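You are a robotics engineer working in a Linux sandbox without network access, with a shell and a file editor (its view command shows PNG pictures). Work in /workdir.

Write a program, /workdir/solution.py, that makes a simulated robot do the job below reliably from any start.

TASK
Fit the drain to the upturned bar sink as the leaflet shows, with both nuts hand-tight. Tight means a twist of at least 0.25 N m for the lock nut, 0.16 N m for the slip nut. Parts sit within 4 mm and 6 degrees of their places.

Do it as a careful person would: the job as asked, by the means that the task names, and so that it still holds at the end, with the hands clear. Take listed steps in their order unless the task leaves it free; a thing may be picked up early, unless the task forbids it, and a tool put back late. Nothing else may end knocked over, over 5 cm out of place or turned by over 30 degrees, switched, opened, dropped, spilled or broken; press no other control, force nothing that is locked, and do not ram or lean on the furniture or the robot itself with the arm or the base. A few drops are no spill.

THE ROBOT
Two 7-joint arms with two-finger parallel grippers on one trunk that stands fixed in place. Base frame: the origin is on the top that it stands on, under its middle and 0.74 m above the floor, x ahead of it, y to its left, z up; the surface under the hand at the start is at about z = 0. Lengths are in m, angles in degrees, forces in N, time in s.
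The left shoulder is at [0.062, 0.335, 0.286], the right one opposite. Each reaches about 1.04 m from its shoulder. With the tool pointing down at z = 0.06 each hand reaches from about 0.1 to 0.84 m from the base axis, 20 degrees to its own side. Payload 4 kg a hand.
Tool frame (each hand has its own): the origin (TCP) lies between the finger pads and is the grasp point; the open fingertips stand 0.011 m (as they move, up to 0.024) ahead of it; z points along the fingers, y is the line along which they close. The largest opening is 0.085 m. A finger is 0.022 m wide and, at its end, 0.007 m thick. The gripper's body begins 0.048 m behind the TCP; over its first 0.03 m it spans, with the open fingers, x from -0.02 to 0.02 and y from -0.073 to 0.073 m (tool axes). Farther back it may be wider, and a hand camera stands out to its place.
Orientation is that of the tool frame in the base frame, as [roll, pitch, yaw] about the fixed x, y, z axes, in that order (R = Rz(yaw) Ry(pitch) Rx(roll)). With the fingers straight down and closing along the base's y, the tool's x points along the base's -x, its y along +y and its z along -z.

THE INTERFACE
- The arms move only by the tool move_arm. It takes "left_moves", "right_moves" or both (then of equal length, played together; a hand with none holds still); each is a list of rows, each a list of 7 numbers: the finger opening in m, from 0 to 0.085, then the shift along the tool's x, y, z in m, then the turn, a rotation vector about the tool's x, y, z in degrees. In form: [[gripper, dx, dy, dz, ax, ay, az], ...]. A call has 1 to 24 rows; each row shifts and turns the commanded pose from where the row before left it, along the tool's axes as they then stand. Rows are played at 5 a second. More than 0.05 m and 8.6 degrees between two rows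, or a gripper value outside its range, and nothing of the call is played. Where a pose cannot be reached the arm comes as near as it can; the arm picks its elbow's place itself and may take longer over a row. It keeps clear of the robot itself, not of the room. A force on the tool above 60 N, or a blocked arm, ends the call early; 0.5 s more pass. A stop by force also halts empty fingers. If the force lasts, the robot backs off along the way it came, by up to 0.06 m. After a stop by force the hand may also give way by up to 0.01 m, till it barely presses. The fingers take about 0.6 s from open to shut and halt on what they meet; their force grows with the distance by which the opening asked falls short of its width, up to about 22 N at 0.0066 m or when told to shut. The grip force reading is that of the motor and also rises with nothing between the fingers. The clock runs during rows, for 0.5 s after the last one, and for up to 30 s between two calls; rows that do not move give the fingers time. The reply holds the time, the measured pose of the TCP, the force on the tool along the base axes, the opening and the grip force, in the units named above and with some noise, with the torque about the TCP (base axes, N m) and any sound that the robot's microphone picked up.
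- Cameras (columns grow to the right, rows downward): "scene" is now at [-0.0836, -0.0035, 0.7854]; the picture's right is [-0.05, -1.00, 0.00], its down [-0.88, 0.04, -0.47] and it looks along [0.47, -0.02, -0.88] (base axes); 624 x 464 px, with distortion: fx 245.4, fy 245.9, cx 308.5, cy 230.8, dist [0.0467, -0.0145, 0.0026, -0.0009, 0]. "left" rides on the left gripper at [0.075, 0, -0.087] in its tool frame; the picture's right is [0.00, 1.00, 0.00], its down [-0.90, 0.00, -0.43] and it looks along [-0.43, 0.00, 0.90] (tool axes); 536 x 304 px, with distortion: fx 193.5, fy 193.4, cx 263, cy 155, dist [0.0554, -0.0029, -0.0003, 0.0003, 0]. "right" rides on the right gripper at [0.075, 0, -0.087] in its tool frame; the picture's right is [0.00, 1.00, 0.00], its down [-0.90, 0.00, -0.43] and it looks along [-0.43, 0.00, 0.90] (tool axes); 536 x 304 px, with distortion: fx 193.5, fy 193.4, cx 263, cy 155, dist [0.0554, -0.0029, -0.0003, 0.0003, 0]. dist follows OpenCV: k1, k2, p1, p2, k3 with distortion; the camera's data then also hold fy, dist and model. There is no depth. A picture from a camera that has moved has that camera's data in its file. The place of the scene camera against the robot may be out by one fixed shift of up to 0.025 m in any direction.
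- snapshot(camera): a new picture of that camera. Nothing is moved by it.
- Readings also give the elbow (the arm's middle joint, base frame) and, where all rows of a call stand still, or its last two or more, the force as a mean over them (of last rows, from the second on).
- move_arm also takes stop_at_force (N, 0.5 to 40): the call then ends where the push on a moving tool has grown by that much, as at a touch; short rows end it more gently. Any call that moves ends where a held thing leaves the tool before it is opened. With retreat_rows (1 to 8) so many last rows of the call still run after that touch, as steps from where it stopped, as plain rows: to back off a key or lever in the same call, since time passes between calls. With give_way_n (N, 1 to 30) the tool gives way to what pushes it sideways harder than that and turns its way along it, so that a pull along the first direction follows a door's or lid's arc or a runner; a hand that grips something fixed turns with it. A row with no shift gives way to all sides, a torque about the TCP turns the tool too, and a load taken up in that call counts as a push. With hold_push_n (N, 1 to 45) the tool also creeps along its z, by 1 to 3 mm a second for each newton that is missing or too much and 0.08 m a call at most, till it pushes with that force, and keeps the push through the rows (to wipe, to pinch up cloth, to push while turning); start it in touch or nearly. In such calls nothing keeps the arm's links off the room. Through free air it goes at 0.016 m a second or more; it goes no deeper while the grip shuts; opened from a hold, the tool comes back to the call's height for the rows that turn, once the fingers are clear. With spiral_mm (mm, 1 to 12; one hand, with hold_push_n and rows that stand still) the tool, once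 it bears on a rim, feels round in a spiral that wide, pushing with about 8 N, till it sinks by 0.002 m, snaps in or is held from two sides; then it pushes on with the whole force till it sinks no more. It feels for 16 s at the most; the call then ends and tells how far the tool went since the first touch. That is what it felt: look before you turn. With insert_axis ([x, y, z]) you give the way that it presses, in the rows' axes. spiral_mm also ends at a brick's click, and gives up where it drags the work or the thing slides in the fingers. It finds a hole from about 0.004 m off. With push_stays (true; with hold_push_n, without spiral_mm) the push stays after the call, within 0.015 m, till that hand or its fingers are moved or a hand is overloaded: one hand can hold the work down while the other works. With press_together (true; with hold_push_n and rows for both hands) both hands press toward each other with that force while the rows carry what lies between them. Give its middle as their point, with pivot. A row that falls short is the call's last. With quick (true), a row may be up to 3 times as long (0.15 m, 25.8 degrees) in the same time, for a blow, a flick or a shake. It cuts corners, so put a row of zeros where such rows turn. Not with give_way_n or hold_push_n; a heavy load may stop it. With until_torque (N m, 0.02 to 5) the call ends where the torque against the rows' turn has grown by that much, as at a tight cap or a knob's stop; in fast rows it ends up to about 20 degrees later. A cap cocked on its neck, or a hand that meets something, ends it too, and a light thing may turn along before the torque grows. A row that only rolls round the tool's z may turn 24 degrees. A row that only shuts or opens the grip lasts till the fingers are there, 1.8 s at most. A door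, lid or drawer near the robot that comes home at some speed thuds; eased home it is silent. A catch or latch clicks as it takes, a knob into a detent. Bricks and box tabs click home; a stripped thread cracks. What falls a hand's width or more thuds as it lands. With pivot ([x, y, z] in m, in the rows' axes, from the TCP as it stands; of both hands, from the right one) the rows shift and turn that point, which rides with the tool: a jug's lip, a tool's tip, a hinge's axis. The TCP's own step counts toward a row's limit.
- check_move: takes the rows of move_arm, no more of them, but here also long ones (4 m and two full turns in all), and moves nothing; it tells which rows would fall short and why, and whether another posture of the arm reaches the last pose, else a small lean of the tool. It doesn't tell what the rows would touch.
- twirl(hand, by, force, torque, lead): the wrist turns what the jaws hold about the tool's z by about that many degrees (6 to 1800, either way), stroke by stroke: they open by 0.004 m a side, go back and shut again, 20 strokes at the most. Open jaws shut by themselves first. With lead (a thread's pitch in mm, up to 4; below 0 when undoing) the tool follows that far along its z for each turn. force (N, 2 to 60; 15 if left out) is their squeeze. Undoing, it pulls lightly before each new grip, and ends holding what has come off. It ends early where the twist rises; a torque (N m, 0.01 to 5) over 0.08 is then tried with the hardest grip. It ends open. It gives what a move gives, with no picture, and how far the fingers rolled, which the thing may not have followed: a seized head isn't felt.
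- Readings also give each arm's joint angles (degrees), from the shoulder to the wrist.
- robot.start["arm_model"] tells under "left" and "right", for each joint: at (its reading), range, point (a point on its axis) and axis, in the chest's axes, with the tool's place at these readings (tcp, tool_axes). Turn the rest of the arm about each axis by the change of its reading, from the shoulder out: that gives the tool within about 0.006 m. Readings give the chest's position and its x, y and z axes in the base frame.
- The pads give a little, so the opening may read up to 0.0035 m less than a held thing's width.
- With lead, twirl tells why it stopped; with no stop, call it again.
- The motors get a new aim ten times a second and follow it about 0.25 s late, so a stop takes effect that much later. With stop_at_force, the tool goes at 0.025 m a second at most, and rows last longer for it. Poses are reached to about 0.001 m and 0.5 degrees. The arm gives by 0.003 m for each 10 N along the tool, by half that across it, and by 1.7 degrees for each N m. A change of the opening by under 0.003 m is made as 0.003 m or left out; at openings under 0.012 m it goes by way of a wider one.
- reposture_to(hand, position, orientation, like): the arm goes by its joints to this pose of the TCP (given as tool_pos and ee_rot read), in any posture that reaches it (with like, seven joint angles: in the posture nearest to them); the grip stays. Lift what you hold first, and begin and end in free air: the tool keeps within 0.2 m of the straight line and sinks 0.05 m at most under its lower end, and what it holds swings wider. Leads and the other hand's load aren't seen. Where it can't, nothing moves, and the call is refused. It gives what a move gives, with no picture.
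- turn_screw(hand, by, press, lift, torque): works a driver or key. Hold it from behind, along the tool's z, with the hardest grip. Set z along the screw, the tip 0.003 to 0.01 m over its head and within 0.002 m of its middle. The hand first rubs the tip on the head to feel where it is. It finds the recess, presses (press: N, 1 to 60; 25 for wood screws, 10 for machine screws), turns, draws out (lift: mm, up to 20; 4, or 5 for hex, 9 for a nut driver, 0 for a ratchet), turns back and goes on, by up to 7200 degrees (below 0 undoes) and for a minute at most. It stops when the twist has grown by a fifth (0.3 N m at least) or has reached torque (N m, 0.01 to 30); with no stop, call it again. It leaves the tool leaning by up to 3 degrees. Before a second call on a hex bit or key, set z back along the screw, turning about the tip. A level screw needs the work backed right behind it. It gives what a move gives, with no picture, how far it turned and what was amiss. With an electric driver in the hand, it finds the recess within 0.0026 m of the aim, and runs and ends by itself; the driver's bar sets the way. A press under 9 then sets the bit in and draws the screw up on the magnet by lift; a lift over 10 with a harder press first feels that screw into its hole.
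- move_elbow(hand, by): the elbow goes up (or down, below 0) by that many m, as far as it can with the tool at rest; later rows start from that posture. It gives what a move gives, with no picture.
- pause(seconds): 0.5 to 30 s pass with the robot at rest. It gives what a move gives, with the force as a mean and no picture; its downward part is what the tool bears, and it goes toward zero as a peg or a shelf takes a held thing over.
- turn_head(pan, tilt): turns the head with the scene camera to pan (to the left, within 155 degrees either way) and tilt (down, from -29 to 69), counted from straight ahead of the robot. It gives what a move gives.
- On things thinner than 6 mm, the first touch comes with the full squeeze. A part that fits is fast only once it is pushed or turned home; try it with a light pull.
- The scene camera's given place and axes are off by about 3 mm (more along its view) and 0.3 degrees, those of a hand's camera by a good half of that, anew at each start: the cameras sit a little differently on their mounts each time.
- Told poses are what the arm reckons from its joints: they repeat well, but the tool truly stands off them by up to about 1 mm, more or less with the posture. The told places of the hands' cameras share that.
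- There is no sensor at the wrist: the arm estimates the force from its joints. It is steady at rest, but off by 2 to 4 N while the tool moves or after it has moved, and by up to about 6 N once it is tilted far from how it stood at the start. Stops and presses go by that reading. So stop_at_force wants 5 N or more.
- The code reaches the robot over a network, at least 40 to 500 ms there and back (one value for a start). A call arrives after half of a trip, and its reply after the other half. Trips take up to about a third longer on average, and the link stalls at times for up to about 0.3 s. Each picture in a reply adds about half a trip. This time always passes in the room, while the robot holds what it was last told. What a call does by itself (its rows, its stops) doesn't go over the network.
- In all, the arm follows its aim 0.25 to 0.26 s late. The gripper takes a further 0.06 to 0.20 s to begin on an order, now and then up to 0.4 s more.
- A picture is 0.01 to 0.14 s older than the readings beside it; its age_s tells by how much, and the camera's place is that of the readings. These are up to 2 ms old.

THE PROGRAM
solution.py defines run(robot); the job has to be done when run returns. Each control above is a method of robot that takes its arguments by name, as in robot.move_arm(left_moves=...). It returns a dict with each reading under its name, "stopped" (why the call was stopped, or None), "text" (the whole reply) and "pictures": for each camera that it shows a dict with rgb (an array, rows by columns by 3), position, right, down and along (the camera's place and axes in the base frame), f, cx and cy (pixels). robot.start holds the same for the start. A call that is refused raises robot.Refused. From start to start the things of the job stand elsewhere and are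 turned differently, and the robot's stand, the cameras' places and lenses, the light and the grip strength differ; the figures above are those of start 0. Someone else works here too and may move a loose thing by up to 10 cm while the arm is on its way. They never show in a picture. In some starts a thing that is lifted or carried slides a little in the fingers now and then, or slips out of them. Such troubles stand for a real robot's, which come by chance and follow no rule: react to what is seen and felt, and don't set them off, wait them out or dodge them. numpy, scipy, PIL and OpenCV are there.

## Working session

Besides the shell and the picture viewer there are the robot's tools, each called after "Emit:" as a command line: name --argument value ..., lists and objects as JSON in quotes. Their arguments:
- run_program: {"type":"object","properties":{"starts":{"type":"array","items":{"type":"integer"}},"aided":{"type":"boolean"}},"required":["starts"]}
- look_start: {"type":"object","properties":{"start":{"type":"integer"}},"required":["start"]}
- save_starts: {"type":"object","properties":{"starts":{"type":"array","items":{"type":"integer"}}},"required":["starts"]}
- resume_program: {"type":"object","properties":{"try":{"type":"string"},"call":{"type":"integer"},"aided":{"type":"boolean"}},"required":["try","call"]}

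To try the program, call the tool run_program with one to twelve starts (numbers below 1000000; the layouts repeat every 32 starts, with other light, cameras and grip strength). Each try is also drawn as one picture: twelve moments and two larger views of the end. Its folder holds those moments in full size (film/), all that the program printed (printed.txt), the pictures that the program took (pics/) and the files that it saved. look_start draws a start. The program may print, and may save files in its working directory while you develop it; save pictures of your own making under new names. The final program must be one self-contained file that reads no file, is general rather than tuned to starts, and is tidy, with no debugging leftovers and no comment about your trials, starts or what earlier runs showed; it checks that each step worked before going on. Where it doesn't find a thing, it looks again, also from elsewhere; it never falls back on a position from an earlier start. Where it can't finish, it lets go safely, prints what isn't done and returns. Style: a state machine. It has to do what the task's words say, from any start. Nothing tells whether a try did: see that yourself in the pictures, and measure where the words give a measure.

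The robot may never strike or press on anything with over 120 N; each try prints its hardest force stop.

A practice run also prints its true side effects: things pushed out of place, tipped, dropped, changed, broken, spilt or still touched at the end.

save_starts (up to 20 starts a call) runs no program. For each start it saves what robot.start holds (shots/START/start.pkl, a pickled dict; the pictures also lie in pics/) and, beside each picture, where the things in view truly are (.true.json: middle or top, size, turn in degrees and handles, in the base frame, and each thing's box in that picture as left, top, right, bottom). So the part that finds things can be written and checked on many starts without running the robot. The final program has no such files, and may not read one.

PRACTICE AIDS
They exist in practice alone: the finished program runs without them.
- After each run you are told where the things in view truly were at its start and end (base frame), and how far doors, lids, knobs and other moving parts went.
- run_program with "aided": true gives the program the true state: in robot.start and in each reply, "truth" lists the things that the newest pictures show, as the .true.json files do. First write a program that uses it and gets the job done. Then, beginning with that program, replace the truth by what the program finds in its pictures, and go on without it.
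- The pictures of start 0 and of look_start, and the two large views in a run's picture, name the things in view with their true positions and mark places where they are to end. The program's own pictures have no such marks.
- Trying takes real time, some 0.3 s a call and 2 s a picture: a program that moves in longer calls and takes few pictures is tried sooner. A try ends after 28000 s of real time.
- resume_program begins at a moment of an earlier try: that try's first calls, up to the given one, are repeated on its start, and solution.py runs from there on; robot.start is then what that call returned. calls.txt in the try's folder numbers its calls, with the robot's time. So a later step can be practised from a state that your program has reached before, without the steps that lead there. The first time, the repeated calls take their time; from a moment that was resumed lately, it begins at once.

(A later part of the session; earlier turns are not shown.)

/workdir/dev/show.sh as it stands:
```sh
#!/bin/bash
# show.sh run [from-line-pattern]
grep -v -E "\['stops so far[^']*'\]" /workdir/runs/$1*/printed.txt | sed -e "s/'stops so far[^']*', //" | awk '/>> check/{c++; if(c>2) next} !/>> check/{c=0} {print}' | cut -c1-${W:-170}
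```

```bash
cd /workdir; dev/show.sh 032_start4 | grep -v -E "fetch|recover|locate_sink|check \[|== find" | cut -c1-135 | sed -n 20,200p
```

```text
     >> 48 move_arm ['heard: thud']
   ## DROP rubber gasket from [0.392 0.285 0.26 ]
Setback: the rubber gasket slipped out of the jaws.
    53 left travel [0.361 0.352 0.175] yaw 75 lean 0 q [5, 10, 11, 124, -3, 47, -66]
    54 best_match rubber gasket e3 0.97 at [372.8, 303.3, 18.0] tilt 0 err [0.8, 0.3, -0.5] (true tilt 0)
== pick [rubber gasket] call 54 t=101
    59 left travel [0.421 0.295 0.118] yaw -110 lean 8 q [-6, 25, -6, 116, -7, 43, 116]
    60 again 0.94 at [372.5, 303.5, 18.0] tilt 0 err [0.5, 0.5, -0.5] (true tilt 0)
    63 left feel_toward False left [0.5, -0.1, 0.4] F [0.2, 1.3, -0.6]
    64 left feel_toward False left [0.3, -0.2, 0.2] F [-0.6, 0.1, -1.8]
    65 again 0.95 at [372.6, 304.0, 18.0] tilt 0 err [0.6, 1.0, -0.5] (true tilt 0)
    66 left grasp opening 0.0123 force 31.5 held [-4.2, 48.5, 18.3] slant 8
== place [rubber gasket] call 68 t=133
    72 left travel [ 0.357 -0.094  0.237] yaw -105 lean 8 q [42, 29, -14, 83, 0, 64, 51]
    73 fit_held SLIDE [3.1, -0.9, 0.2] 0.3  at [309.7, -82.9, 218.6] tilt 0 err [0.7, 1.1, 0.1] (true tilt 0)
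    75 left feel_toward False left [-0.2, 0.1, 0.2] F [0.5, 1.5, 0.7] foot 0.1660
    80 left travel [ 0.299 -0.121  0.232] yaw -105 lean -12 q [61, 38, -10, 68, 13, 84, 33]
    81 fit_seated rubber gasket [0.0, 0.0, 0.0] tilt 0 true [0.311, -0.08, 0.129] [0.127, 0.13] tilt 0 yaw -84.0
    85 left travel [0.297 0.127 0.175] yaw -105 lean 0 q [33, 12, -9, 122, 3, 47, 61]
    86 best_match friction ring e3 0.97 at [308.9, 174.4, 18.0] tilt 0 err [-0.1, 0.4, -0.0] (true tilt 0)
== pick [friction ring] call 86 t=161
    90 left travel [0.18 0.45 0.38] yaw 45 lean 0 q [-12, -23, 18, 109, 7, 92, -16]
    95 right travel [ 0.334 -0.095  0.257] yaw -35 lean 0 q [36, 10, -5, 105, 1, 65, -76]
    99 right travel [ 0.285 -0.094  0.256] yaw 25 lean 25 q [43, -8, -14, 129, 18, 38, -45]
    103 right travel [ 0.296 -0.057  0.257] yaw 125 lean 0 q [46, 11, -3, 104, 0, 65, 75]
    104 calibrate 3 views [-1.2, 0.2, -0.1] [-0.09  0.19 -0.01] sink [311.3, -80.7]
    107 right travel [0.261 0.183 0.117] yaw 80 lean -0 q [71, 43, 4, 80, -4, 58, 15]
    108 again 0.97 at [310.8, 173.3, 18.0] tilt 0 err [1.8, -0.7, -0.0] (true tilt 0)
    110 right feel_toward False left [-0.3, 0.2, 0.8] F [-0.1, 1.4, 0.5]
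    111 right feel_toward False left [-0.3, 0.0, -0.2] F [0.2, 0.5, -0.7]
    112 again 0.92 at [310.6, 173.1, 18.0] tilt 0 err [1.6, -0.9, -0.0] (true tilt 0)
    113 right grasp opening 0.0116 force 31.6 held [-0.2, 48.5, 17.2] slant -0
== place [friction ring] call 115 t=213
     >> 117 move_arm ['stopped in row 6 (right hand): the held thing left the tool; the commanded pose is now the measured one']
   ## DROP friction ring from [0.272 0.133 0.16 ]
Setback: the friction ring slipped out of the jaws.
    122 right travel [0.333 0.172 0.175] yaw 75 lean 0 q [64, 42, 6, 70, -4, 68, 17]
    123 best_match friction ring e3 0.97 at [169.5, 206.0, -0.0] tilt 0 err [2.5, -0.0, -0.0] (true tilt 0)
== pick [friction ring] call 123 t=221
    127 left travel [0.456 0.436 0.38 ] yaw 15 lean 0 q [-4, 13, 15, 78, -3, 89, 3]
    131 right travel [0.259 0.195 0.066] yaw 140 lean 55 q [26, 63, -30, 87, -38, 49, 127]
    132 again 0.97 at [168.4, 205.3, -0.0] tilt 0 err [1.4, -0.7, -0.0] (true tilt 0)
    134 right feel_toward False left [0.3, -0.4, 0.2] F [-0.8, -0.3, -0.2]
     >> 135 move_arm ['stopped in row 4 (right hand): the force on the tool changed by as much as was asked; the commanded pose now l']
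    135 right feel_toward True left [-0.4, -0.1, -5.1] F [-1.2, -1.2, 0.9]
    137 again 0.94 at [168.2, 205.5, -0.0] tilt 0 err [1.2, -0.5, -0.0] (true tilt 0)
Setback: the jaws did not close on the friction ring.
    144 right travel [0.188 0.185 0.179] yaw 135 lean 25 q [54, 33, -12, 94, -23, 48, 86]
    145 best_match friction ring e3 0.98 at [167.9, 203.4, -0.0] tilt 0 err [1.9, -0.6, -0.0] (true tilt 0)
== pick [friction ring] call 145 t=260
    149 right travel [0.222 0.132 0.066] yaw 160 lean 55 q [37, 61, -11, 84, -41, 71, 142]
    150 again 0.98 at [167.6, 202.2, -0.0] tilt 0 err [1.6, -1.8, -0.0] (true tilt 0)
    152 right feel_toward False left [-0.1, -0.0, -0.1] F [-1.9, -1.1, 0.3]
     >> 153 move_arm ['stopped in row 4 (right hand): the force on the tool changed by as much as was asked; the commanded pose now l']
    153 right feel_toward True left [0.2, -0.2, -5.3] F [-1.1, -1.4, -0.1]
    155 again 0.96 at [167.2, 202.2, -0.0] tilt 0 err [1.2, -1.8, -0.0] (true tilt 0)
Setback: the jaws did not close on the friction ring.
    162 right travel [0.187 0.182 0.179] yaw 135 lean 25 q [65, 32, 4, 94, -34, 52, 94]
    163 best_match friction ring e3 0.98 at [167.5, 196.5, -0.0] tilt 0 err [1.5, -0.5, -0.0] (true tilt 0)
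== pick [friction ring] call 163 t=291
    169 right travel [ 0.265 -0.685  0.38 ] yaw -60 lean 0 q [-43, 14, 23, 78, -5, 89, 6]
    173 left travel [0.247 0.238 0.066] yaw -120 lean 55 q [-36, 52, -19, 127, -24, 50, 162]
    174 again 0.97 at [167.1, 198.0, -0.0] tilt 0 err [1.1, 1.0, -0.0] (true tilt 0)
    177 left feel_toward False left [-0.8, 0.1, 0.1] F [1.0, 1.9, -1.5]
     >> 178 move_arm ['stopped in row 3 (left hand): the force on the tool changed by as much as was asked; the commanded pose now li']
    178 left feel_toward True left [-0.9, -0.0, -6.9] F [-0.3, 1.4, -1.0]
    180 again 0.96 at [166.7, 198.0, -0.0] tilt 0 err [0.7, 1.0, -0.0] (true tilt 0)
    181 left grasp opening 0.0101 force 32.0 held [-10.8, 48.5, 25.4] slant 55
== place [friction ring] call 183 t=335
   ## DROP friction ring from [ 0.344 -0.01   0.275]
Setback: the friction ring slipped out of the jaws.
    191 left travel [ 0.3   -0.122  0.235] yaw -105 lean -12 q [59, 39, -15, 67, 16, 86, 31]
    192 fit_seated friction ring None true [0.291, 0.015, 0.128] [0.124, 0.133] tilt 3 yaw -71.0
    192 best_match friction ring e3 0.89 at [292.2, 14.1, 128.4] tilt 3 err [1.2, -0.8, 1.4] (true tilt 3)
The friction ring is not in its place.
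== pick [friction ring] call 192 t=348
    195 left travel [0.293 0.068 0.225] yaw 0 lean -1 q [50, 10, 4, 112, -4, 56, -44]
    196 again 0.91 at [291.6, 15.0, 128.4] tilt 3 err [0.6, 0.1, 1.4] (true tilt 3)
    198 left feel_toward False left [0.0, 0.0, 0.4] F [-0.5, 0.8, 0.8]
    199 left feel_toward False left [0.1, -0.1, 0.3] F [-0.1, 0.9, 0.8]
    200 again 0.87 at [291.7, 14.5, 128.4] tilt 3 err [0.7, -0.5, 1.4] (true tilt 3)
    201 left grasp opening 0.0120 force 32.0 held [-0.4, 48.5, 16.7] slant -1
== place [friction ring] call 203 t=370
     >> 205 move_arm ['heard: thud', 'stopped in row 6 (left hand): the held thing left the tool; the commanded pose is now the measure
Setback: the friction ring slipped out of the jaws.
    209 left travel [0.341 0.032 0.368] yaw 0 lean 0 q [51, 13, 6, 80, -2, 87, -45]
    210 best_match friction ring e3 0.00 ([0.286, 0.097, 0.012], 9)
    215 left travel [0.277 0.455 0.38 ] yaw 30 lean 0 q [-20, -9, 8, 101, 1, 88, -2]
    216 best_match friction ring e1 0.90 at [278.7, 104.0, 18.0] tilt 0 err [-7.3, 7.0, 7.0] (true tilt 9)
    221 left travel [0.322 0.129 0.175] yaw 30 lean 0 q [30, 14, -9, 119, 3, 48, -70]
    222 best_match friction ring e3 0.40 at [292.6, 105.1, 18.0] tilt 0 err [6.6, 8.1, 7.0] (true tilt 9)
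    227 left travel [0.277 0.455 0.38 ] yaw 30 lean 0 q [-27, -9, 2, 101, 0, 88, 0]
    229 best_match friction ring e2 0.23 at [244.1, 100.6, 52.7] tilt 40 err [-41.4, 3.2, 41.5] (true tilt 9)
    231 best_match friction ring e2 0.00 ([0.286, 0.097, 0.012], 9)
    233 best_match friction ring e2 0.00 ([0.286, 0.097, 0.012], 9)
    238 left travel [ 0.353 -0.054  0.302] yaw 30 lean 0 q [47, 25, -9, 76, 4, 80, -86]
    239 best_match friction ring e3 0.73 at [282.0, 104.0, 0.0] tilt 0 err [-4.0, 7.0, -11.0] (true tilt 9)
== pick [friction ring] call 239 t=460
    243 left travel [0.456 0.436 0.38 ] yaw 15 lean 0 q [-12, 13, 4, 78, -1, 89, 1]
    249 right travel [0.207 0.152 0.066] yaw 0 lean 55 q [99, 56, -5, 96, 65, 68, -151]
    250 again 0.01 at [282.0, 104.1, 6.1] tilt 9 err [-3.8, 7.1, -4.9] (true tilt 9)
    250 best_match friction ring e3 0.00 ([0.286, 0.097, 0.012], 9)
    253 right travel [0.254 0.104 0.179] yaw 0 lean 25 q [68, 29, -19, 101, 42, 57, -110]
    254 best_match friction ring e3 0.90 at [287.3, 99.6, 11.2] tilt 12 err [1.1, 2.7, 0.2] (true tilt 9)
== pick [friction ring] call 254 t=498
    258 left travel [0.18 0.45 0.38] yaw 45 lean 0 q [-22, -21, 13, 109, 5, 92, -10]
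    262 right travel [0.319 0.113 0.116] yaw 91 lean -8 q [53, 43, -24, 85, 31, 63, 2]
    263 again 0.53 at [287.7, 98.0, 9.9] tilt 6 err [1.6, 1.0, -1.1] (true tilt 9)
    263 best_match friction ring e3 0.43 at [288.7, 95.8, 22.8] tilt 25 err [2.8, -0.8, 11.7] (true tilt 9)
    267 right travel [0.287 0.15  0.175] yaw 90 lean 0 q [58, 37, -12, 80, 8, 64, 19]
    268 best_match friction ring e3 0.00 ([0.286, 0.097, 0.012], 9)
    274 right travel [ 0.265 -0.685  0.38 ] yaw -60 lean 0 q [-48, 13, 16, 78, -4, 89, 4]
    275 best_match friction ring e1 0.00 ([0.286, 0.097, 0.012], 9)
    277 best_match friction ring e2 0.22 at [257.4, 84.6, 52.7] tilt 40 err [-28.4, -11.8, 41.5] (true tilt 9)
    279 best_match friction ring e2 0.24 at [251.2, 99.9, 52.7] tilt 40 err [-34.6, 2.3, 41.5] (true tilt 9)
    281 best_match friction ring e2 0.49 at [256.6, 106.3, 40.8] tilt 25 err [-29.0, 9.0, 29.7] (true tilt 9)
    285 right travel [0.305 0.093 0.175] yaw -15 lean 0 q [50, 33, -16, 89, 10, 60, -84]
    286 best_match friction ring e3 0.00 ([0.286, 0.097, 0.012], 9)
    289 right travel [ 0.358 -0.092  0.302] yaw -15 lean 0 q [27, 12, -14, 95, 3, 74, -56]
    290 best_match friction ring e3 0.31 at [323.4, 31.8, 161.7] tilt 40 err [37.7, -64.6, 150.5] (true tilt 9)
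    293 right travel [0.323 0.112 0.175] yaw -15 lean 0 q [50, 36, -16, 83, 10, 62, -82]
    294 best_match friction ring e3 0.28 at [322.5, 92.2, 52.7] tilt 40 err [36.7, -5.4, 41.5] (true tilt 9)
    297 right travel [0.422 0.132 0.179] yaw -15 lean 25 q [63, 40, -2, 77, 30, 61, -94]
    298 best_match friction ring e3 0.17 at [328.8, 95.7, 52.7] tilt 40 err [42.2, -1.3, 41.5] (true tilt 9)
    302 left travel [0.456 0.436 0.38 ] yaw 15 lean 0 q [-11, 13, 5, 78, -1, 89, 1]
    306 right travel [0.15  0.125 0.175] yaw 0 lean 0 q [73, 29, -8, 94, 5, 57, -83]
    307 best_match friction ring e3 0.00 ([0.286, 0.097, 0.012], 9)
    310 right travel [0.25  0.286 0.179] yaw 30 lean 25 q [80, 41, -4, 76, 29, 51, -68]
    311 best_match friction ring e3 0.00 ([0.286, 0.097, 0.012], 9)
    314 right travel [ 0.466 -0.041  0.181] yaw 30 lean 10 q [27, 27, -13, 98, 10, 46, -14]
    315 best_match friction ring e3 0.00 ([0.286, 0.097, 0.012], 9)
    320 right travel [ 0.116 -0.041  0.181] yaw 30 lean 10 q [80, 5, -8, 129, 14, 41, -69]
    321 best_match friction ring e3 0.00 ([0.286, 0.097, 0.012], 9)
    329 left travel [-0.025  0.183  0.38 ] yaw -120 lean 0 q [105, -20, -8, 108, -3, 92, 7]
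    333 right travel [0.425 0.286 0.179] yaw 30 lean 25 q [65, 48, -1, 63, 20, 50, -46]
    334 best_match friction ring e3 0.00 ([0.286, 0.097, 0.012], 9)
    338 right travel [ 0.318 -0.2    0.175] yaw 30 lean 0 q [21, 9, -6, 125, 1, 46, 2]
    339 best_match friction ring e3 0.00 ([0.286, 0.097, 0.012], 9)
    343 right travel [0.6   0.111 0.179] yaw 30 lean 25 q [39, 43, -4, 73, 12, 41, -19]
    344 best_match friction ring e3 0.00 ([0.286, 0.097, 0.012], 9)
    348 right travel [ 0.466 -0.216  0.181] yaw 30 lean 10 q [6, 18, -9, 112, 0, 40, 16]
    349 best_match friction ring e3 0.00 ([0.286, 0.097, 0.012], 9)
    357 left travel [0.456 0.436 0.38 ] yaw 15 lean 0 q [-14, 13, 1, 78, 0, 89, 0]
    363 right travel [-0.05   0.111  0.179] yaw 150 lean 25 q [75, 22, -18, 113, -25, 35, 78]
    364 best_match friction ring e3 0.00 ([0.286, 0.097, 0.012], 9)
    368 right travel [ 0.625 -0.078  0.179] yaw 90 lean 25 q [15, 44, 5, 71, -32, 64, 93]
    369 best_match friction ring e3 0.00 ([0.286, 0.097, 0.012], 9)
    375 right travel [ 0.265 -0.685  0.38 ] yaw -60 lean 0 q [-55, 13, 7, 78, -2, 89, 2]
    379 left travel [ 0.15  -0.225  0.175] yaw 0 lean 0 q [73, 42, -15, 72, 10, 68, -88]
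    380 best_match friction ring e3 0.00 ([0.286, 0.097, 0.012], 9)
    385 left travel [0.323 0.462 0.175] yaw -15 lean 0 q [-24, 9, 3, 125, -1, 46, 43]
    386 best_match friction ring e3 0.00 ([0.286, 0.097, 0.012], 9)
    390 left travel [0.605 0.32  0.179] yaw -45 lean 25 q [-20, 31, -13, 97, -21, 39, 68]
    391 best_match friction ring e3 0.00 ([0.286, 0.097, 0.012], 9)
    395 left travel [0.436 0.45  0.179] yaw 60 lean 25 q [5, 14, 8, 125, 37, 33, -87]
    396 best_match friction ring e3 0.00 ([0.286, 0.097, 0.012], 9)
    404 left travel [-0.068  0.272  0.179] yaw 105 lean 25 q [100, 2, -18, 140, -19, 59, 150]
    405 best_match friction ring e3 0.00 ([0.286, 0.097, 0.012], 9)
    413 left travel [0.15  0.475 0.175] yaw 0 lean 0 q [-44, -8, 12, 142, 3, 46, 55]
    414 best_match friction ring e3 0.00 ([0.286, 0.097, 0.012], 9)
    419 left travel [ 0.605 -0.205  0.179] yaw -45 lean 25 q [40, 52, -10, 54, 10, 49, -5]
    420 best_match friction ring e3 0.00 ([0.286, 0.097, 0.012], 9)
     >> check  12, 13, 14, 15, 16, 17 (row 10: the arm would meet the other arm; short by 0.021 m and 3.0 degrees; another posture of t
     >> check , 12, 13, 14, 15, 16, 17 (row 10: the arm would meet the other arm; short by 0.04 m and 7.0 degrees; another posture of t
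    434 right travel [-0.025 -0.649  0.38 ] yaw -105 lean 0 q [-102, 2, 3, 91, 0, 87, 0]
    437 left travel [ 0.261 -0.375  0.179] yaw -60 lean 25 q [74, 48, -6, 62, 16, 47, -26]
    438 best_match friction ring e3 0.00 ([0.286, 0.097, 0.012], 9)
    444 left travel [0.605 0.455 0.179] yaw 45 lean 25 q [3, 29, 11, 99, 19, 34, -54]
    445 best_match friction ring e3 0.00 ([0.286, 0.097, 0.012], 9)
    456 left travel [-0.025  0.475  0.175] yaw 0 lean 0 q [-113, -8, 7, 142, 1, 46, 119]
    457 best_match friction ring e3 0.00 ([0.286, 0.097, 0.012], 9)
    462 left travel [0.207 0.415 0.38 ] yaw 30 lean 0 q [-62, -22, -17, 108, -6, 92, 15]
    467 right travel [ 0.437 -0.448  0.175] yaw -105 lean 0 q [-25, 21, -10, 107, 4, 52, -92]
    468 best_match friction ring e3 0.00 ([0.286, 0.097, 0.012], 9)
    471 right travel [ 0.618 -0.372  0.179] yaw -75 lean 25 q [5, 38, -6, 82, 33, 62, -102]
    472 best_match friction ring e3 0.00 ([0.286, 0.097, 0.012], 9)
    478 right travel [-0.062 -0.448  0.175] yaw -75 lean 0 q [-130, -8, 6, 142, 1, 46, 60]
    479 best_match friction ring e3 0.00 ([0.286, 0.097, 0.012], 9)
    484 right travel [ 0.28  -0.593  0.181] yaw -75 lean 10 q [-54, 9, -9, 124, 10, 39, -38]
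    485 best_match friction ring e3 0.00 ([0.286, 0.097, 0.012], 9)
    488 right travel [ 0.455 -0.593  0.181] yaw -75 lean 10 q [-35, 26, -8, 100, 14, 49, -56]
```

```bash
cd /workdir; W=230 dev/show.sh 032_start11 | grep -v -E "fetch|recover|locate_sink|== find|travel" | sed -n 8,75p
```

```text
    58 again 0.99 at [260.3, 391.0, 18.0] tilt 0 err [0.3, 1.0, -0.5] (true tilt 0)
    60 right feel_toward False left [-0.1, 0.2, 0.6] F [2.2, 0.6, 0.5]
    61 right feel_toward False left [-0.3, -0.2, 0.2] F [1.3, 1.3, -0.3]
    62 again 0.97 at [260.8, 391.2, 18.0] tilt 0 err [0.8, 1.2, -0.5] (true tilt 0)
    63 right grasp opening 0.0124 force 23.9 held [-6.6, 48.5, 18.2] slant 16
== place [rubber gasket] call 65 t=100
     >> 71 move_arm ['heard: thud']
   ## DROP rubber gasket from [0.326 0.129 0.209]
Setback: the rubber gasket slipped out of the jaws.
    80 best_match rubber gasket e3 0.97 at [367.8, 183.4, 0.0] tilt 0 err [0.8, 0.4, -10.5] (true tilt 11)
== pick [rubber gasket] call 80 t=114
    84 again 0.87 at [367.3, 183.0, 7.3] tilt 10 err [0.4, -0.2, -3.2] (true tilt 11)
== pick [rubber gasket] call 84 t=123
    88 again 0.95 at [366.6, 183.7, 7.3] tilt 10 err [-0.3, 0.4, -3.2] (true tilt 11)
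    91 right feel_toward False left [-0.6, -0.5, 0.5] F [1.5, 0.3, -0.1]
    92 right feel_toward False left [-0.7, -0.7, -0.2] F [0.1, 0.6, 0.5]
    93 again 0.71 at [367.4, 184.0, 9.3] tilt 12 err [0.5, 0.7, -1.2] (true tilt 11)
    94 right grasp opening 0.0112 force 23.5 held [-0.9, -48.5, 18.0] slant -0
== place [rubber gasket] call 96 t=139
    101 fit_held SLIDE [1.2, 2.0, -2.7] 1.8  at [359.8, -27.6, 219.8] tilt 2 err [0.8, 0.4, -0.7] (true tilt 1)
    104 right feel_toward False left [0.4, 0.2, 0.0] F [1.0, 0.0, 1.1] foot 0.1683
== check [rubber gasket] call 106 t=152
    110 fit_seated rubber gasket [0.0, 0.0, 0.0] tilt 0 true [0.36, -0.03, 0.129] [0.127, 0.13] tilt 0 yaw -50.0
    114 best_match friction ring e3 0.98 at [316.2, 269.7, 18.0] tilt 0 err [0.2, 1.7, -0.0] (true tilt 0)
== pick [friction ring] call 114 t=158
    118 again 0.98 at [316.8, 269.7, 18.0] tilt 0 err [0.8, 1.7, -0.0] (true tilt 0)
    121 right feel_toward False left [0.5, -0.7, 0.2] F [0.9, 2.1, 0.8]
    122 right feel_toward False left [0.3, -0.9, 0.5] F [2.6, 1.7, 0.3]
    123 again 0.96 at [317.1, 269.5, 18.0] tilt 0 err [1.1, 1.5, -0.0] (true tilt 0)
    124 right grasp opening 0.0124 force 23.9 held [-5.5, -48.5, 18.1] slant 8
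== place [friction ring] call 126 t=178
   ## DROP friction ring from [ 0.407 -0.014  0.317]
Setback: the friction ring slipped out of the jaws.
== check [friction ring] call 131 t=184
    135 fit_seated friction ring None true [0.371, -0.001, 0.166] [0.111, 0.221] tilt 47 yaw -67.0
    135 best_match friction ring e3 0.94 at [371.4, -1.2, 164.7] tilt 46 err [0.7, 0.5, -0.6] (true tilt 47)
The friction ring is not in its place.
== pick [friction ring] call 135 t=186
    139 again 0.98 at [370.8, -1.2, 164.7] tilt 46 err [0.0, 0.5, -0.6] (true tilt 47)
    141 right feel_toward False left [-0.8, -0.1, 0.0] F [0.0, 1.7, 1.3]
    142 right feel_toward False left [-0.6, -0.4, 0.4] F [1.4, 3.0, 1.6]
    143 again 0.96 at [370.9, -1.4, 164.7] tilt 46 err [0.2, 0.3, -0.6] (true tilt 47)
    144 right grasp opening 0.0112 force 24.1 held [-6.7, 48.5, 19.1] slant 32
    145 right feel_toward False left [-0.1, -0.1, 0.1] F [2.0, 2.5, 0.7] foot 0.2077
== place [friction ring] call 145 t=202
   ## DROP friction ring from [ 0.369 -0.029  0.293]
Setback: the friction ring slipped out of the jaws.
== check [friction ring] call 150 t=208
    154 fit_seated friction ring None true [0.496, -0.041, 0.052] [-0.004, 0.107] tilt 73 yaw -91.0
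    154 best_match friction ring e3 0.00 ([0.496, -0.041, 0.052], 73)
The friction ring is not in its place.
    158 best_match friction ring e3 0.00 ([0.496, -0.041, 0.052], 73)
    164 best_match friction ring e1 0.00 ([0.496, -0.041, 0.052], 73)
    166 best_match friction ring e2 0.00 ([0.496, -0.041, 0.052], 73)
    168 best_match friction ring e2 0.00 ([0.496, -0.041, 0.052], 73)
    170 best_match friction ring e2 0.00 ([0.496, -0.041, 0.052], 73)
    176 best_match friction ring e3 0.00 ([0.496, -0.041, 0.052], 73)
    180 best_match friction ring e3 0.00 ([0.496, -0.041, 0.052], 73)
    185 best_match friction ring e3 0.00 ([0.496, -0.041, 0.052], 73)
    189 best_match friction ring e3 0.00 ([0.496, -0.041, 0.052], 73)
    196 best_match friction ring e3 0.00 ([0.496, -0.041, 0.052], 73)
    201 best_match friction ring e3 0.00 ([0.496, -0.041, 0.052], 73)
    211 best_match friction ring e3 0.00 ([0.496, -0.041, 0.052], 73)
    215 best_match friction ring e3 0.00 None
    223 best_match friction ring e3 0.00 None
    230 best_match friction ring e3 0.00 None
    236 best_match friction ring e3 0.00 None
    240 best_match friction ring e3 0.00 None
```

```bash
cd /workdir; ls src dev; wc -l src/*; cat dev/build.sh; ls runs | tail -20
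```

```text
dev:
bench.py
bheld.py
bseat.py
build.sh
cal.py
calpad.py
drops.py
ds.py
ed.py
fake.py
lay.py
lay.txt
lib0.py
m.png
mont.py
resume.py
show.sh
showfalse.py
t.py
vis.py
x1.py
x2.py
x3.py
x4.py
x_truth.py
z_dev.py

src:
a_geom.py
b_things.py
c_vision.py
d_room.py
e_arm.py
f_eyes.py
g_job.py
  129 src/a_geom.py
  183 src/b_things.py
  227 src/c_vision.py
  146 src/d_room.py
  322 src/e_arm.py
  187 src/f_eyes.py
  627 src/g_job.py
 1821 total
#!/bin/bash
# build.sh final | dev [extra files]
cd /workdir
if [ "$1" = final ]; then cat src/[a-z]_*.py > solution.py; else shift; cat src/[a-z]_*.py dev/z_dev.py "$@" > solution.py; fi
python3 -c "import ast;ast.parse(open('solution.py').read())" && wc -l solution.py
018_start13
019_start0
020_start1
021_start1
022_start2
022_start7
023_start1
023_start8
024_start1
025_start2
026_start2
026_start4
027_start2
027_start4
028_start4
029_start4
030_start4
031_start4
032_start11
032_start4
```

```bash
cd /workdir; cat src/a_geom.py src/b_things.py
```

```text
"""Fit the strainer drain to the upturned bar sink, in the leaflet's order.

Every part of the drain is a turned shape, so it is found by matching the outline of its
profile to the pictures. The sink is found by the two dark pads beside its outlet.
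Lengths are in m and angles in degrees, in the base frame unless stated otherwise.
"""
import itertools
from collections import Counter
from contextlib import suppress
from dataclasses import dataclass

import cv2
import numpy as np
from scipy import ndimage
from scipy.spatial import ConvexHull
from scipy.spatial.transform import Rotation

UP = np.array([0.0, 0.0, 1.0])
HANDS = ("left", "right")


# ---------------------------------------------------------------------------- geometry

def rating(pair):
    """Pairs of a rating and a thing are compared by this."""
    return pair[0]


def length(v):
    return np.linalg.norm(v, axis=-1)


def unit(v):
    return v / (length(v)[..., None] + 1e-12)


def heading(angle):
    return np.array([np.cos(np.radians(angle)), np.sin(np.radians(angle)), 0.0])


def bearing(v):
    return np.degrees(np.arctan2(v[1], v[0]))


def wrap(angle):
    return (angle + 180) % 360 - 180


def angle_between(a, b):
    return np.degrees(np.arccos(np.clip(unit(a) @ unit(b), -1, 1)))


def turn(vector):
    """The rotation matrix of a rotation vector in degrees."""
    return cv2.Rodrigues(np.radians(np.asarray(vector, float)))[0]


def frame_along(axis):
    """Axes whose z is the given direction."""
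    side = unit(np.cross(axis, [0.0, 1.0, 0.0] if abs(axis[1]) < 0.9 else [1.0, 0.0, 0.0]))
    return np.column_stack([side, np.cross(axis, side), axis])


def tipped_to(axis):
    """The least rotation that takes the vertical to this direction."""
    return turn(unit(np.cross(UP, axis)) * angle_between(UP, axis))


def grid(reach, step, axes):
    """Shifts along two axes, within reach."""
    steps = np.arange(-round(reach / step), round(reach / step) + 1) * step
    return np.array(list(itertools.product(steps, steps))) @ np.asarray(axes, float)


def attitude(yaw, lean=0.0):
    """Tool axes: fingers down, camera toward yaw, then leaned about the closing line.

    A positive lean swings the fingers toward yaw and so raises the camera."""
    ahead = heading(yaw)
    return np.column_stack([ahead, np.cross(-UP, ahead), -UP]) @ turn([0, lean, 0])


def circle(radius, z, count=8):
    return np.array([radius * heading(a) + z * UP for a in np.arange(count) * 360 / count])


@dataclass
class Pose:
    p: np.ndarray
    R: np.ndarray

    def outward(self, points):
        """From this pose's axes to those that it is given in."""
        return np.asarray(points) @ self.R.T + self.p

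    def inward(self, points):
        return (np.asarray(points) - self.p) @ self.R

    def moved(self, shift):
        return Pose(self.p + shift, self.R)

    def carrying(self, other):
        return Pose(self.outward(other.p), self.R @ other.R)

    def seen_from(self, other):
        return Pose(other.inward(self.p), other.R.T @ self.R)

    def toward(self, other, share):
        swing = Rotation.from_matrix(self.R.T @ other.R).as_rotvec(degrees=True)
        return Pose(self.p + share * (other.p - self.p), self.R @ turn(share * swing))

    def apart(self, other):
        """Distance and angle to another pose."""
        cosine = (np.trace(self.R.T @ other.R) - 1) / 2
        return length(other.p - self.p), np.degrees(np.arccos(np.clip(cosine, -1, 1)))

    @property
    def axis(self):
        return self.R[:, 2]

    @property
    def yaw(self):
        return bearing(self.R[:, 1]) + 90

    @property
    def lean(self):
        return np.degrees(np.arctan2(self.axis @ heading(self.yaw), -self.axis[2]))


# ---------------------------------------------------------------------------- the things

SINK_TOP = 0.127
SINK_HALF = (0.132, 0.114)                  # half width of the bowl at the table and on top
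PAD_SPAN, PAD_HALF = (0.0647, 0.0985), 0.0596  # a pad's distances from the outlet; half length
REST_TOP = 0.018
OUTLET_TOP = 0.193
PITCH = 0.0022

# Weights of red, green and blue that make a material stand out, and the level it passes.
TINTS = {"black": ((-0.33, -0.33, -0.33), -0.75), "dark": ((-0.33, -0.33, -0.33), -9.0),
         "red": ((1.0, -1.5, 0.0), 0.05), "brass": ((0.0, 1.0, -1.45), 0.02),
         "blue": ((-1.2, 0.0, 1.0), 0.05), "bright": ((0.0, 0.0, 1.0), 0.0),
         "light": ((0.25, 0.4, 0.35), 0.0)}


@dataclass(eq=False)
class Part:
    """A turned part. Its origin is the middle of its foot, the right way up."""
    name: str
    tint: str
    profile: tuple      # corners (radius, height, tone of the face to the next corner)
    seat: float         # height of its foot where it is put on
    width: float = 0.0  # what the jaws close on
    grip: float = 0.0   # height of the fingertips over its foot

    def __post_init__(self):
        self.profile = np.array(self.profile, float)
        corners = self.profile[:, :2]
        self.radius, self.height = corners.max(axis=0)
        self.cloud = np.vstack([circle(r, z, 12)       # points all over its surface
                                for a, b in zip(corners, np.roll(corners, -1, axis=0))
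                                for r, z in np.linspace(a, b, int(length(b - a) / 0.012) + 2)[1:]])

    def radius_at(self, z):
        """The outer radius at these heights; zero above and below the part."""
        outside = self.profile[1:self.profile[:, 1].argmax() + 1]
        return np.interp(z, outside[:, 1], outside[:, 0], left=0, right=0)


def band(inner, outer, height, wall=1.0):
    return (inner, 0, 1), (outer, 0, wall), (outer, height, 1), (inner, height, wall)


OUTLET = Part("outlet", "bright", ((0, 0, 1), (0.0425, 0, 1), (0.0425, 0.010, 1),
                                   (0.023, 0.037, 1), (0.023, 0.066, 1), (0, 0.066, 1)), SINK_TOP)
GASKET = Part("rubber gasket", "black", band(0.043, 0.0538, 0.003), 0.127, 0.011)
RING = Part("friction ring", "red", band(0.043, 0.054, 0.002), 0.130, 0.011)
SHELL = Part("lock shell", "bright",
             ((0.049, 0, 1), (0.053, 0, 1), (0.053, 0.004, 1), (0.0287, 0.0335, 0.6),
              (0.0287, 0.042, 1), (0.024, 0.042, 0), (0.024, 0.0335, 0)), 0.132, 0.057, 0.033)
LOCK_NUT = Part("lock nut", "brass", band(0.0242, 0.027, 0.009, 0.5), 0.183, 0.057, 0.0015)
WASHER = Part("tailpiece washer", "blue",
              ((0.0152, 0, 1), (0.0166, 0, 0.8), (0.0166, 0.002, 1), (0.0222, 0.002, 0.8),
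               (0.0222, 0.0035, 1), (0.0166, 0.0035, 0.8), (0.0166, 0.0115, 1),
               (0.0152, 0.0115, 0.8)), 0.191, 0.034, 0.0053)
TAILPIECE = Part("tailpiece", "bright",
                 ((0.0164, 0, 1), (0.022, 0, 0.6), (0.022, 0.002, 0.6), (0.0185, 0.002, 0.6),
                  (0.0185, 0.076, 1), (0.0164, 0.076, 0.2)), 0.195, 0.037, 0.045)
SLIP_NUT = Part("slip nut", "bright",
                ((0.0232, 0, 1), (0.0263, 0, 0), (0.0263, 0.015, 1), (0.02, 0.015, 0),
                 (0.02, 0.012, 0.5), (0.0232, 0.012, 0)), 0.192, 0.057, 0.003)
PARTS = (GASKET, RING, SHELL, LOCK_NUT, WASHER, TAILPIECE, SLIP_NUT)
RINGS = (GASKET, RING)
PERCHED = (TAILPIECE, SLIP_NUT)     # these go onto a part that only lies loose in its place
WALL = 0.0485       # from the middle of a ring to the middle of its wall
NUTS = (LOCK_NUT, SLIP_NUT)
TIGHT_SEAT = {LOCK_NUT: 0.174, SLIP_NUT: 0.185}


def cast(part, origin, rays):
    """How far along each ray the part is met (in its own frame), and that face's tone."""
    r0, z0, tone = part.profile.T[:, :, None]
    r1, z1, _ = np.roll(part.profile, -1, axis=0).T[:, :, None]
    flat = z0 == z1
    with np.errstate(all="ignore"):
        t = (z0 - origin[2]) / rays[:, 2]
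        r = np.hypot(origin[0] + t * rays[:, 0], origin[1] + t * rays[:, 1])
        depth = np.where(flat & ((r - r0) * (r - r1) <= 0) & (t > 0), t, np.inf)
        slope = (r1 - r0) / (z1 - z0)
        level = r0 + slope * (origin[2] - z0)
        a = rays[:, 0] ** 2 + rays[:, 1] ** 2 - (slope * rays[:, 2]) ** 2
        b = rays[:, :2] @ origin[:2] - slope * rays[:, 2] * level
        root = np.sqrt(b * b - a * (origin[:2] @ origin[:2] - level ** 2))
        for t in ((-b - root) / a, (-b + root) / a):
            z = origin[2] + t * rays[:, 2]
            met = ~flat & ((z - z0) * (z - z1) <= 0) & (t > 0) & (t < depth)
            depth = np.where(met, t, depth)
    nearest = depth.min(axis=0)
    return nearest, np.where(np.isfinite(nearest), tone[depth.argmin(axis=0), 0], 0.0)


@dataclass
class Outline:
    """Points on visible edges, in the thing's own frame."""
    points: np.ndarray
    tangents: np.ndarray
    falls: np.ndarray   # the way across the edge in which the tint gets weaker
    free: np.ndarray    # true where the edge borders on whatever lies behind the thing

    def only(self, keep):
        return Outline(self.points[keep], self.tangents[keep], self.falls[keep], self.free[keep])


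def part_outline(part, pose, eye, others=(), spacing=0.003):
    """The edges of a part that show from eye; others are (part, pose) that may hide it."""
    origin = pose.inward(eye)
    points, tangents = [], []
    for (r0, z0, _), (r1, z1, _) in zip(part.profile, np.roll(part.profile, -1, axis=0)):
        angles = np.arange(0, 2 * np.pi, spacing / r0)
        spokes = np.column_stack([np.cos(angles), np.sin(angles), 0 * angles])
        points.append(r0 * spokes + z0 * UP)
        tangents.append(np.cross(UP, spokes))
        if abs(z1 - z0) < spacing:
            continue
        cosine = (r0 + (r1 - r0) / (z1 - z0) * (origin[2] - z0)) / (length(origin[:2]) + 1e-9)
        for side in (-1, 1) if abs(cosine) < 1 else ():
            spoke = heading(bearing(origin) + side * np.degrees(np.arccos(cosine)))
            start, run = r0 * spoke + z0 * UP, (r1 - r0) * spoke + (z1 - z0) * UP
            shares = np.arange(spacing / 2, length(run), spacing)[:, None] / length(run)
            points.append(start + shares * run)
            tangents.append(np.tile(unit(run), (len(shares), 1)))
    points, tangents = np.vstack(points), np.vstack(tangents)
    rays = points - origin
    across = unit(np.cross(rays, tangents))
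    sides = np.vstack([rays - 1e-4 * across, rays + 1e-4 * across])
    depth, tone = cast(part, origin, sides)
    for other, at in others:
        hidden = cast(other, at.inward(eye), sides @ pose.R.T @ at.R)[0] < 0.995 * depth
        depth[hidden], tone[hidden] = np.inf, 0.0
    (depth_a, depth_b), (tone_a, tone_b) = depth.reshape(2, -1), tone.reshape(2, -1)
    keep = np.abs(np.minimum(depth_a, depth_b) - 1) * length(rays) < 0.004
    keep &= np.abs(tone_a - tone_b) > 0.3
    falls = across * np.sign(tone_a - tone_b)[:, None]
    return Outline(points, tangents, falls, np.isinf(np.maximum(depth_a, depth_b))).only(keep)


def pad_outline(sink, eye, others=(), spacing=0.004):
    """The edges of the sink's two pads; the sink's x runs from the outlet to a pad."""
    rows = []
    for side in (-1, 1):
        for x, fall in zip(PAD_SPAN, (-1, 1)):
            rows += [(side * x, y, 0.0008, 0, 1, 0, side * fall, 0, 0)
                     for y in np.arange(0.004 - PAD_HALF, PAD_HALF - 0.003, 1.5 * spacing)]
        for end in (-1, 1):
            rows += [(side * x, end * PAD_HALF, 0.0008, 1, 0, 0, 0, end, 0)
                     for x in np.arange(PAD_SPAN[0] + 0.003, PAD_SPAN[1] - 0.002, spacing / 2)]
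    points, tangents, falls = np.hsplit(np.array(rows, float), 3)
    keep = np.ones(len(points), bool)
    for other, at in others:
        keep &= cast(other, at.inward(eye), (sink.outward(points) - eye) @ at.R)[0] > 1
    return Outline(points, tangents, falls, np.ones(len(points), bool)).only(keep)


# ---------------------------------------------------------------------------- the gripper

WIDEST = 0.085
PAD_WIDTH = 0.022
PALM = -0.048
CAMERA = np.array([0.075, 0.0, -0.087])
CAMERA_VIEW = unit(np.array([-0.43, 0.0, 0.90]))


def fingertip(opening):
    """How far the fingertips stand ahead of the TCP."""
    return np.interp(opening, [0, 0.02, 0.034, 0.044, 0.058, 0.07, 0.085],
                     [0.024, 0.0243, 0.0232, 0.0222, 0.0195, 0.0165, 0.011])


def gripper_blocks(opening):
    """Corners of the convex blocks of the fingers, knuckles and palm, in the tool frame."""
    tip, inner = fingertip(opening), opening / 2
    knuckle = 0.056 + 0.2 * opening
    slices = (((0.011, inner, inner + 0.007, tip), (0.012, inner, inner + 0.015, tip - 0.02),
               (0.013, inner, inner + 0.018, tip - 0.04)),
              ((0.02, inner, inner + 0.024, tip - 0.04), (0.02, 0.01, knuckle, tip - 0.066),
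               (0.02, 0.01, knuckle, -0.078)),
              ((0.02, 0, 0.04, PALM), (0.036, 0, 0.04, -0.08)))
    return [np.array([(sx * x, side * y, z) for x, y0, y1, z in block
                      for sx in (-1, 1) for y in (y0, y1)])
            for block in slices for side in (-1, 1)]
```

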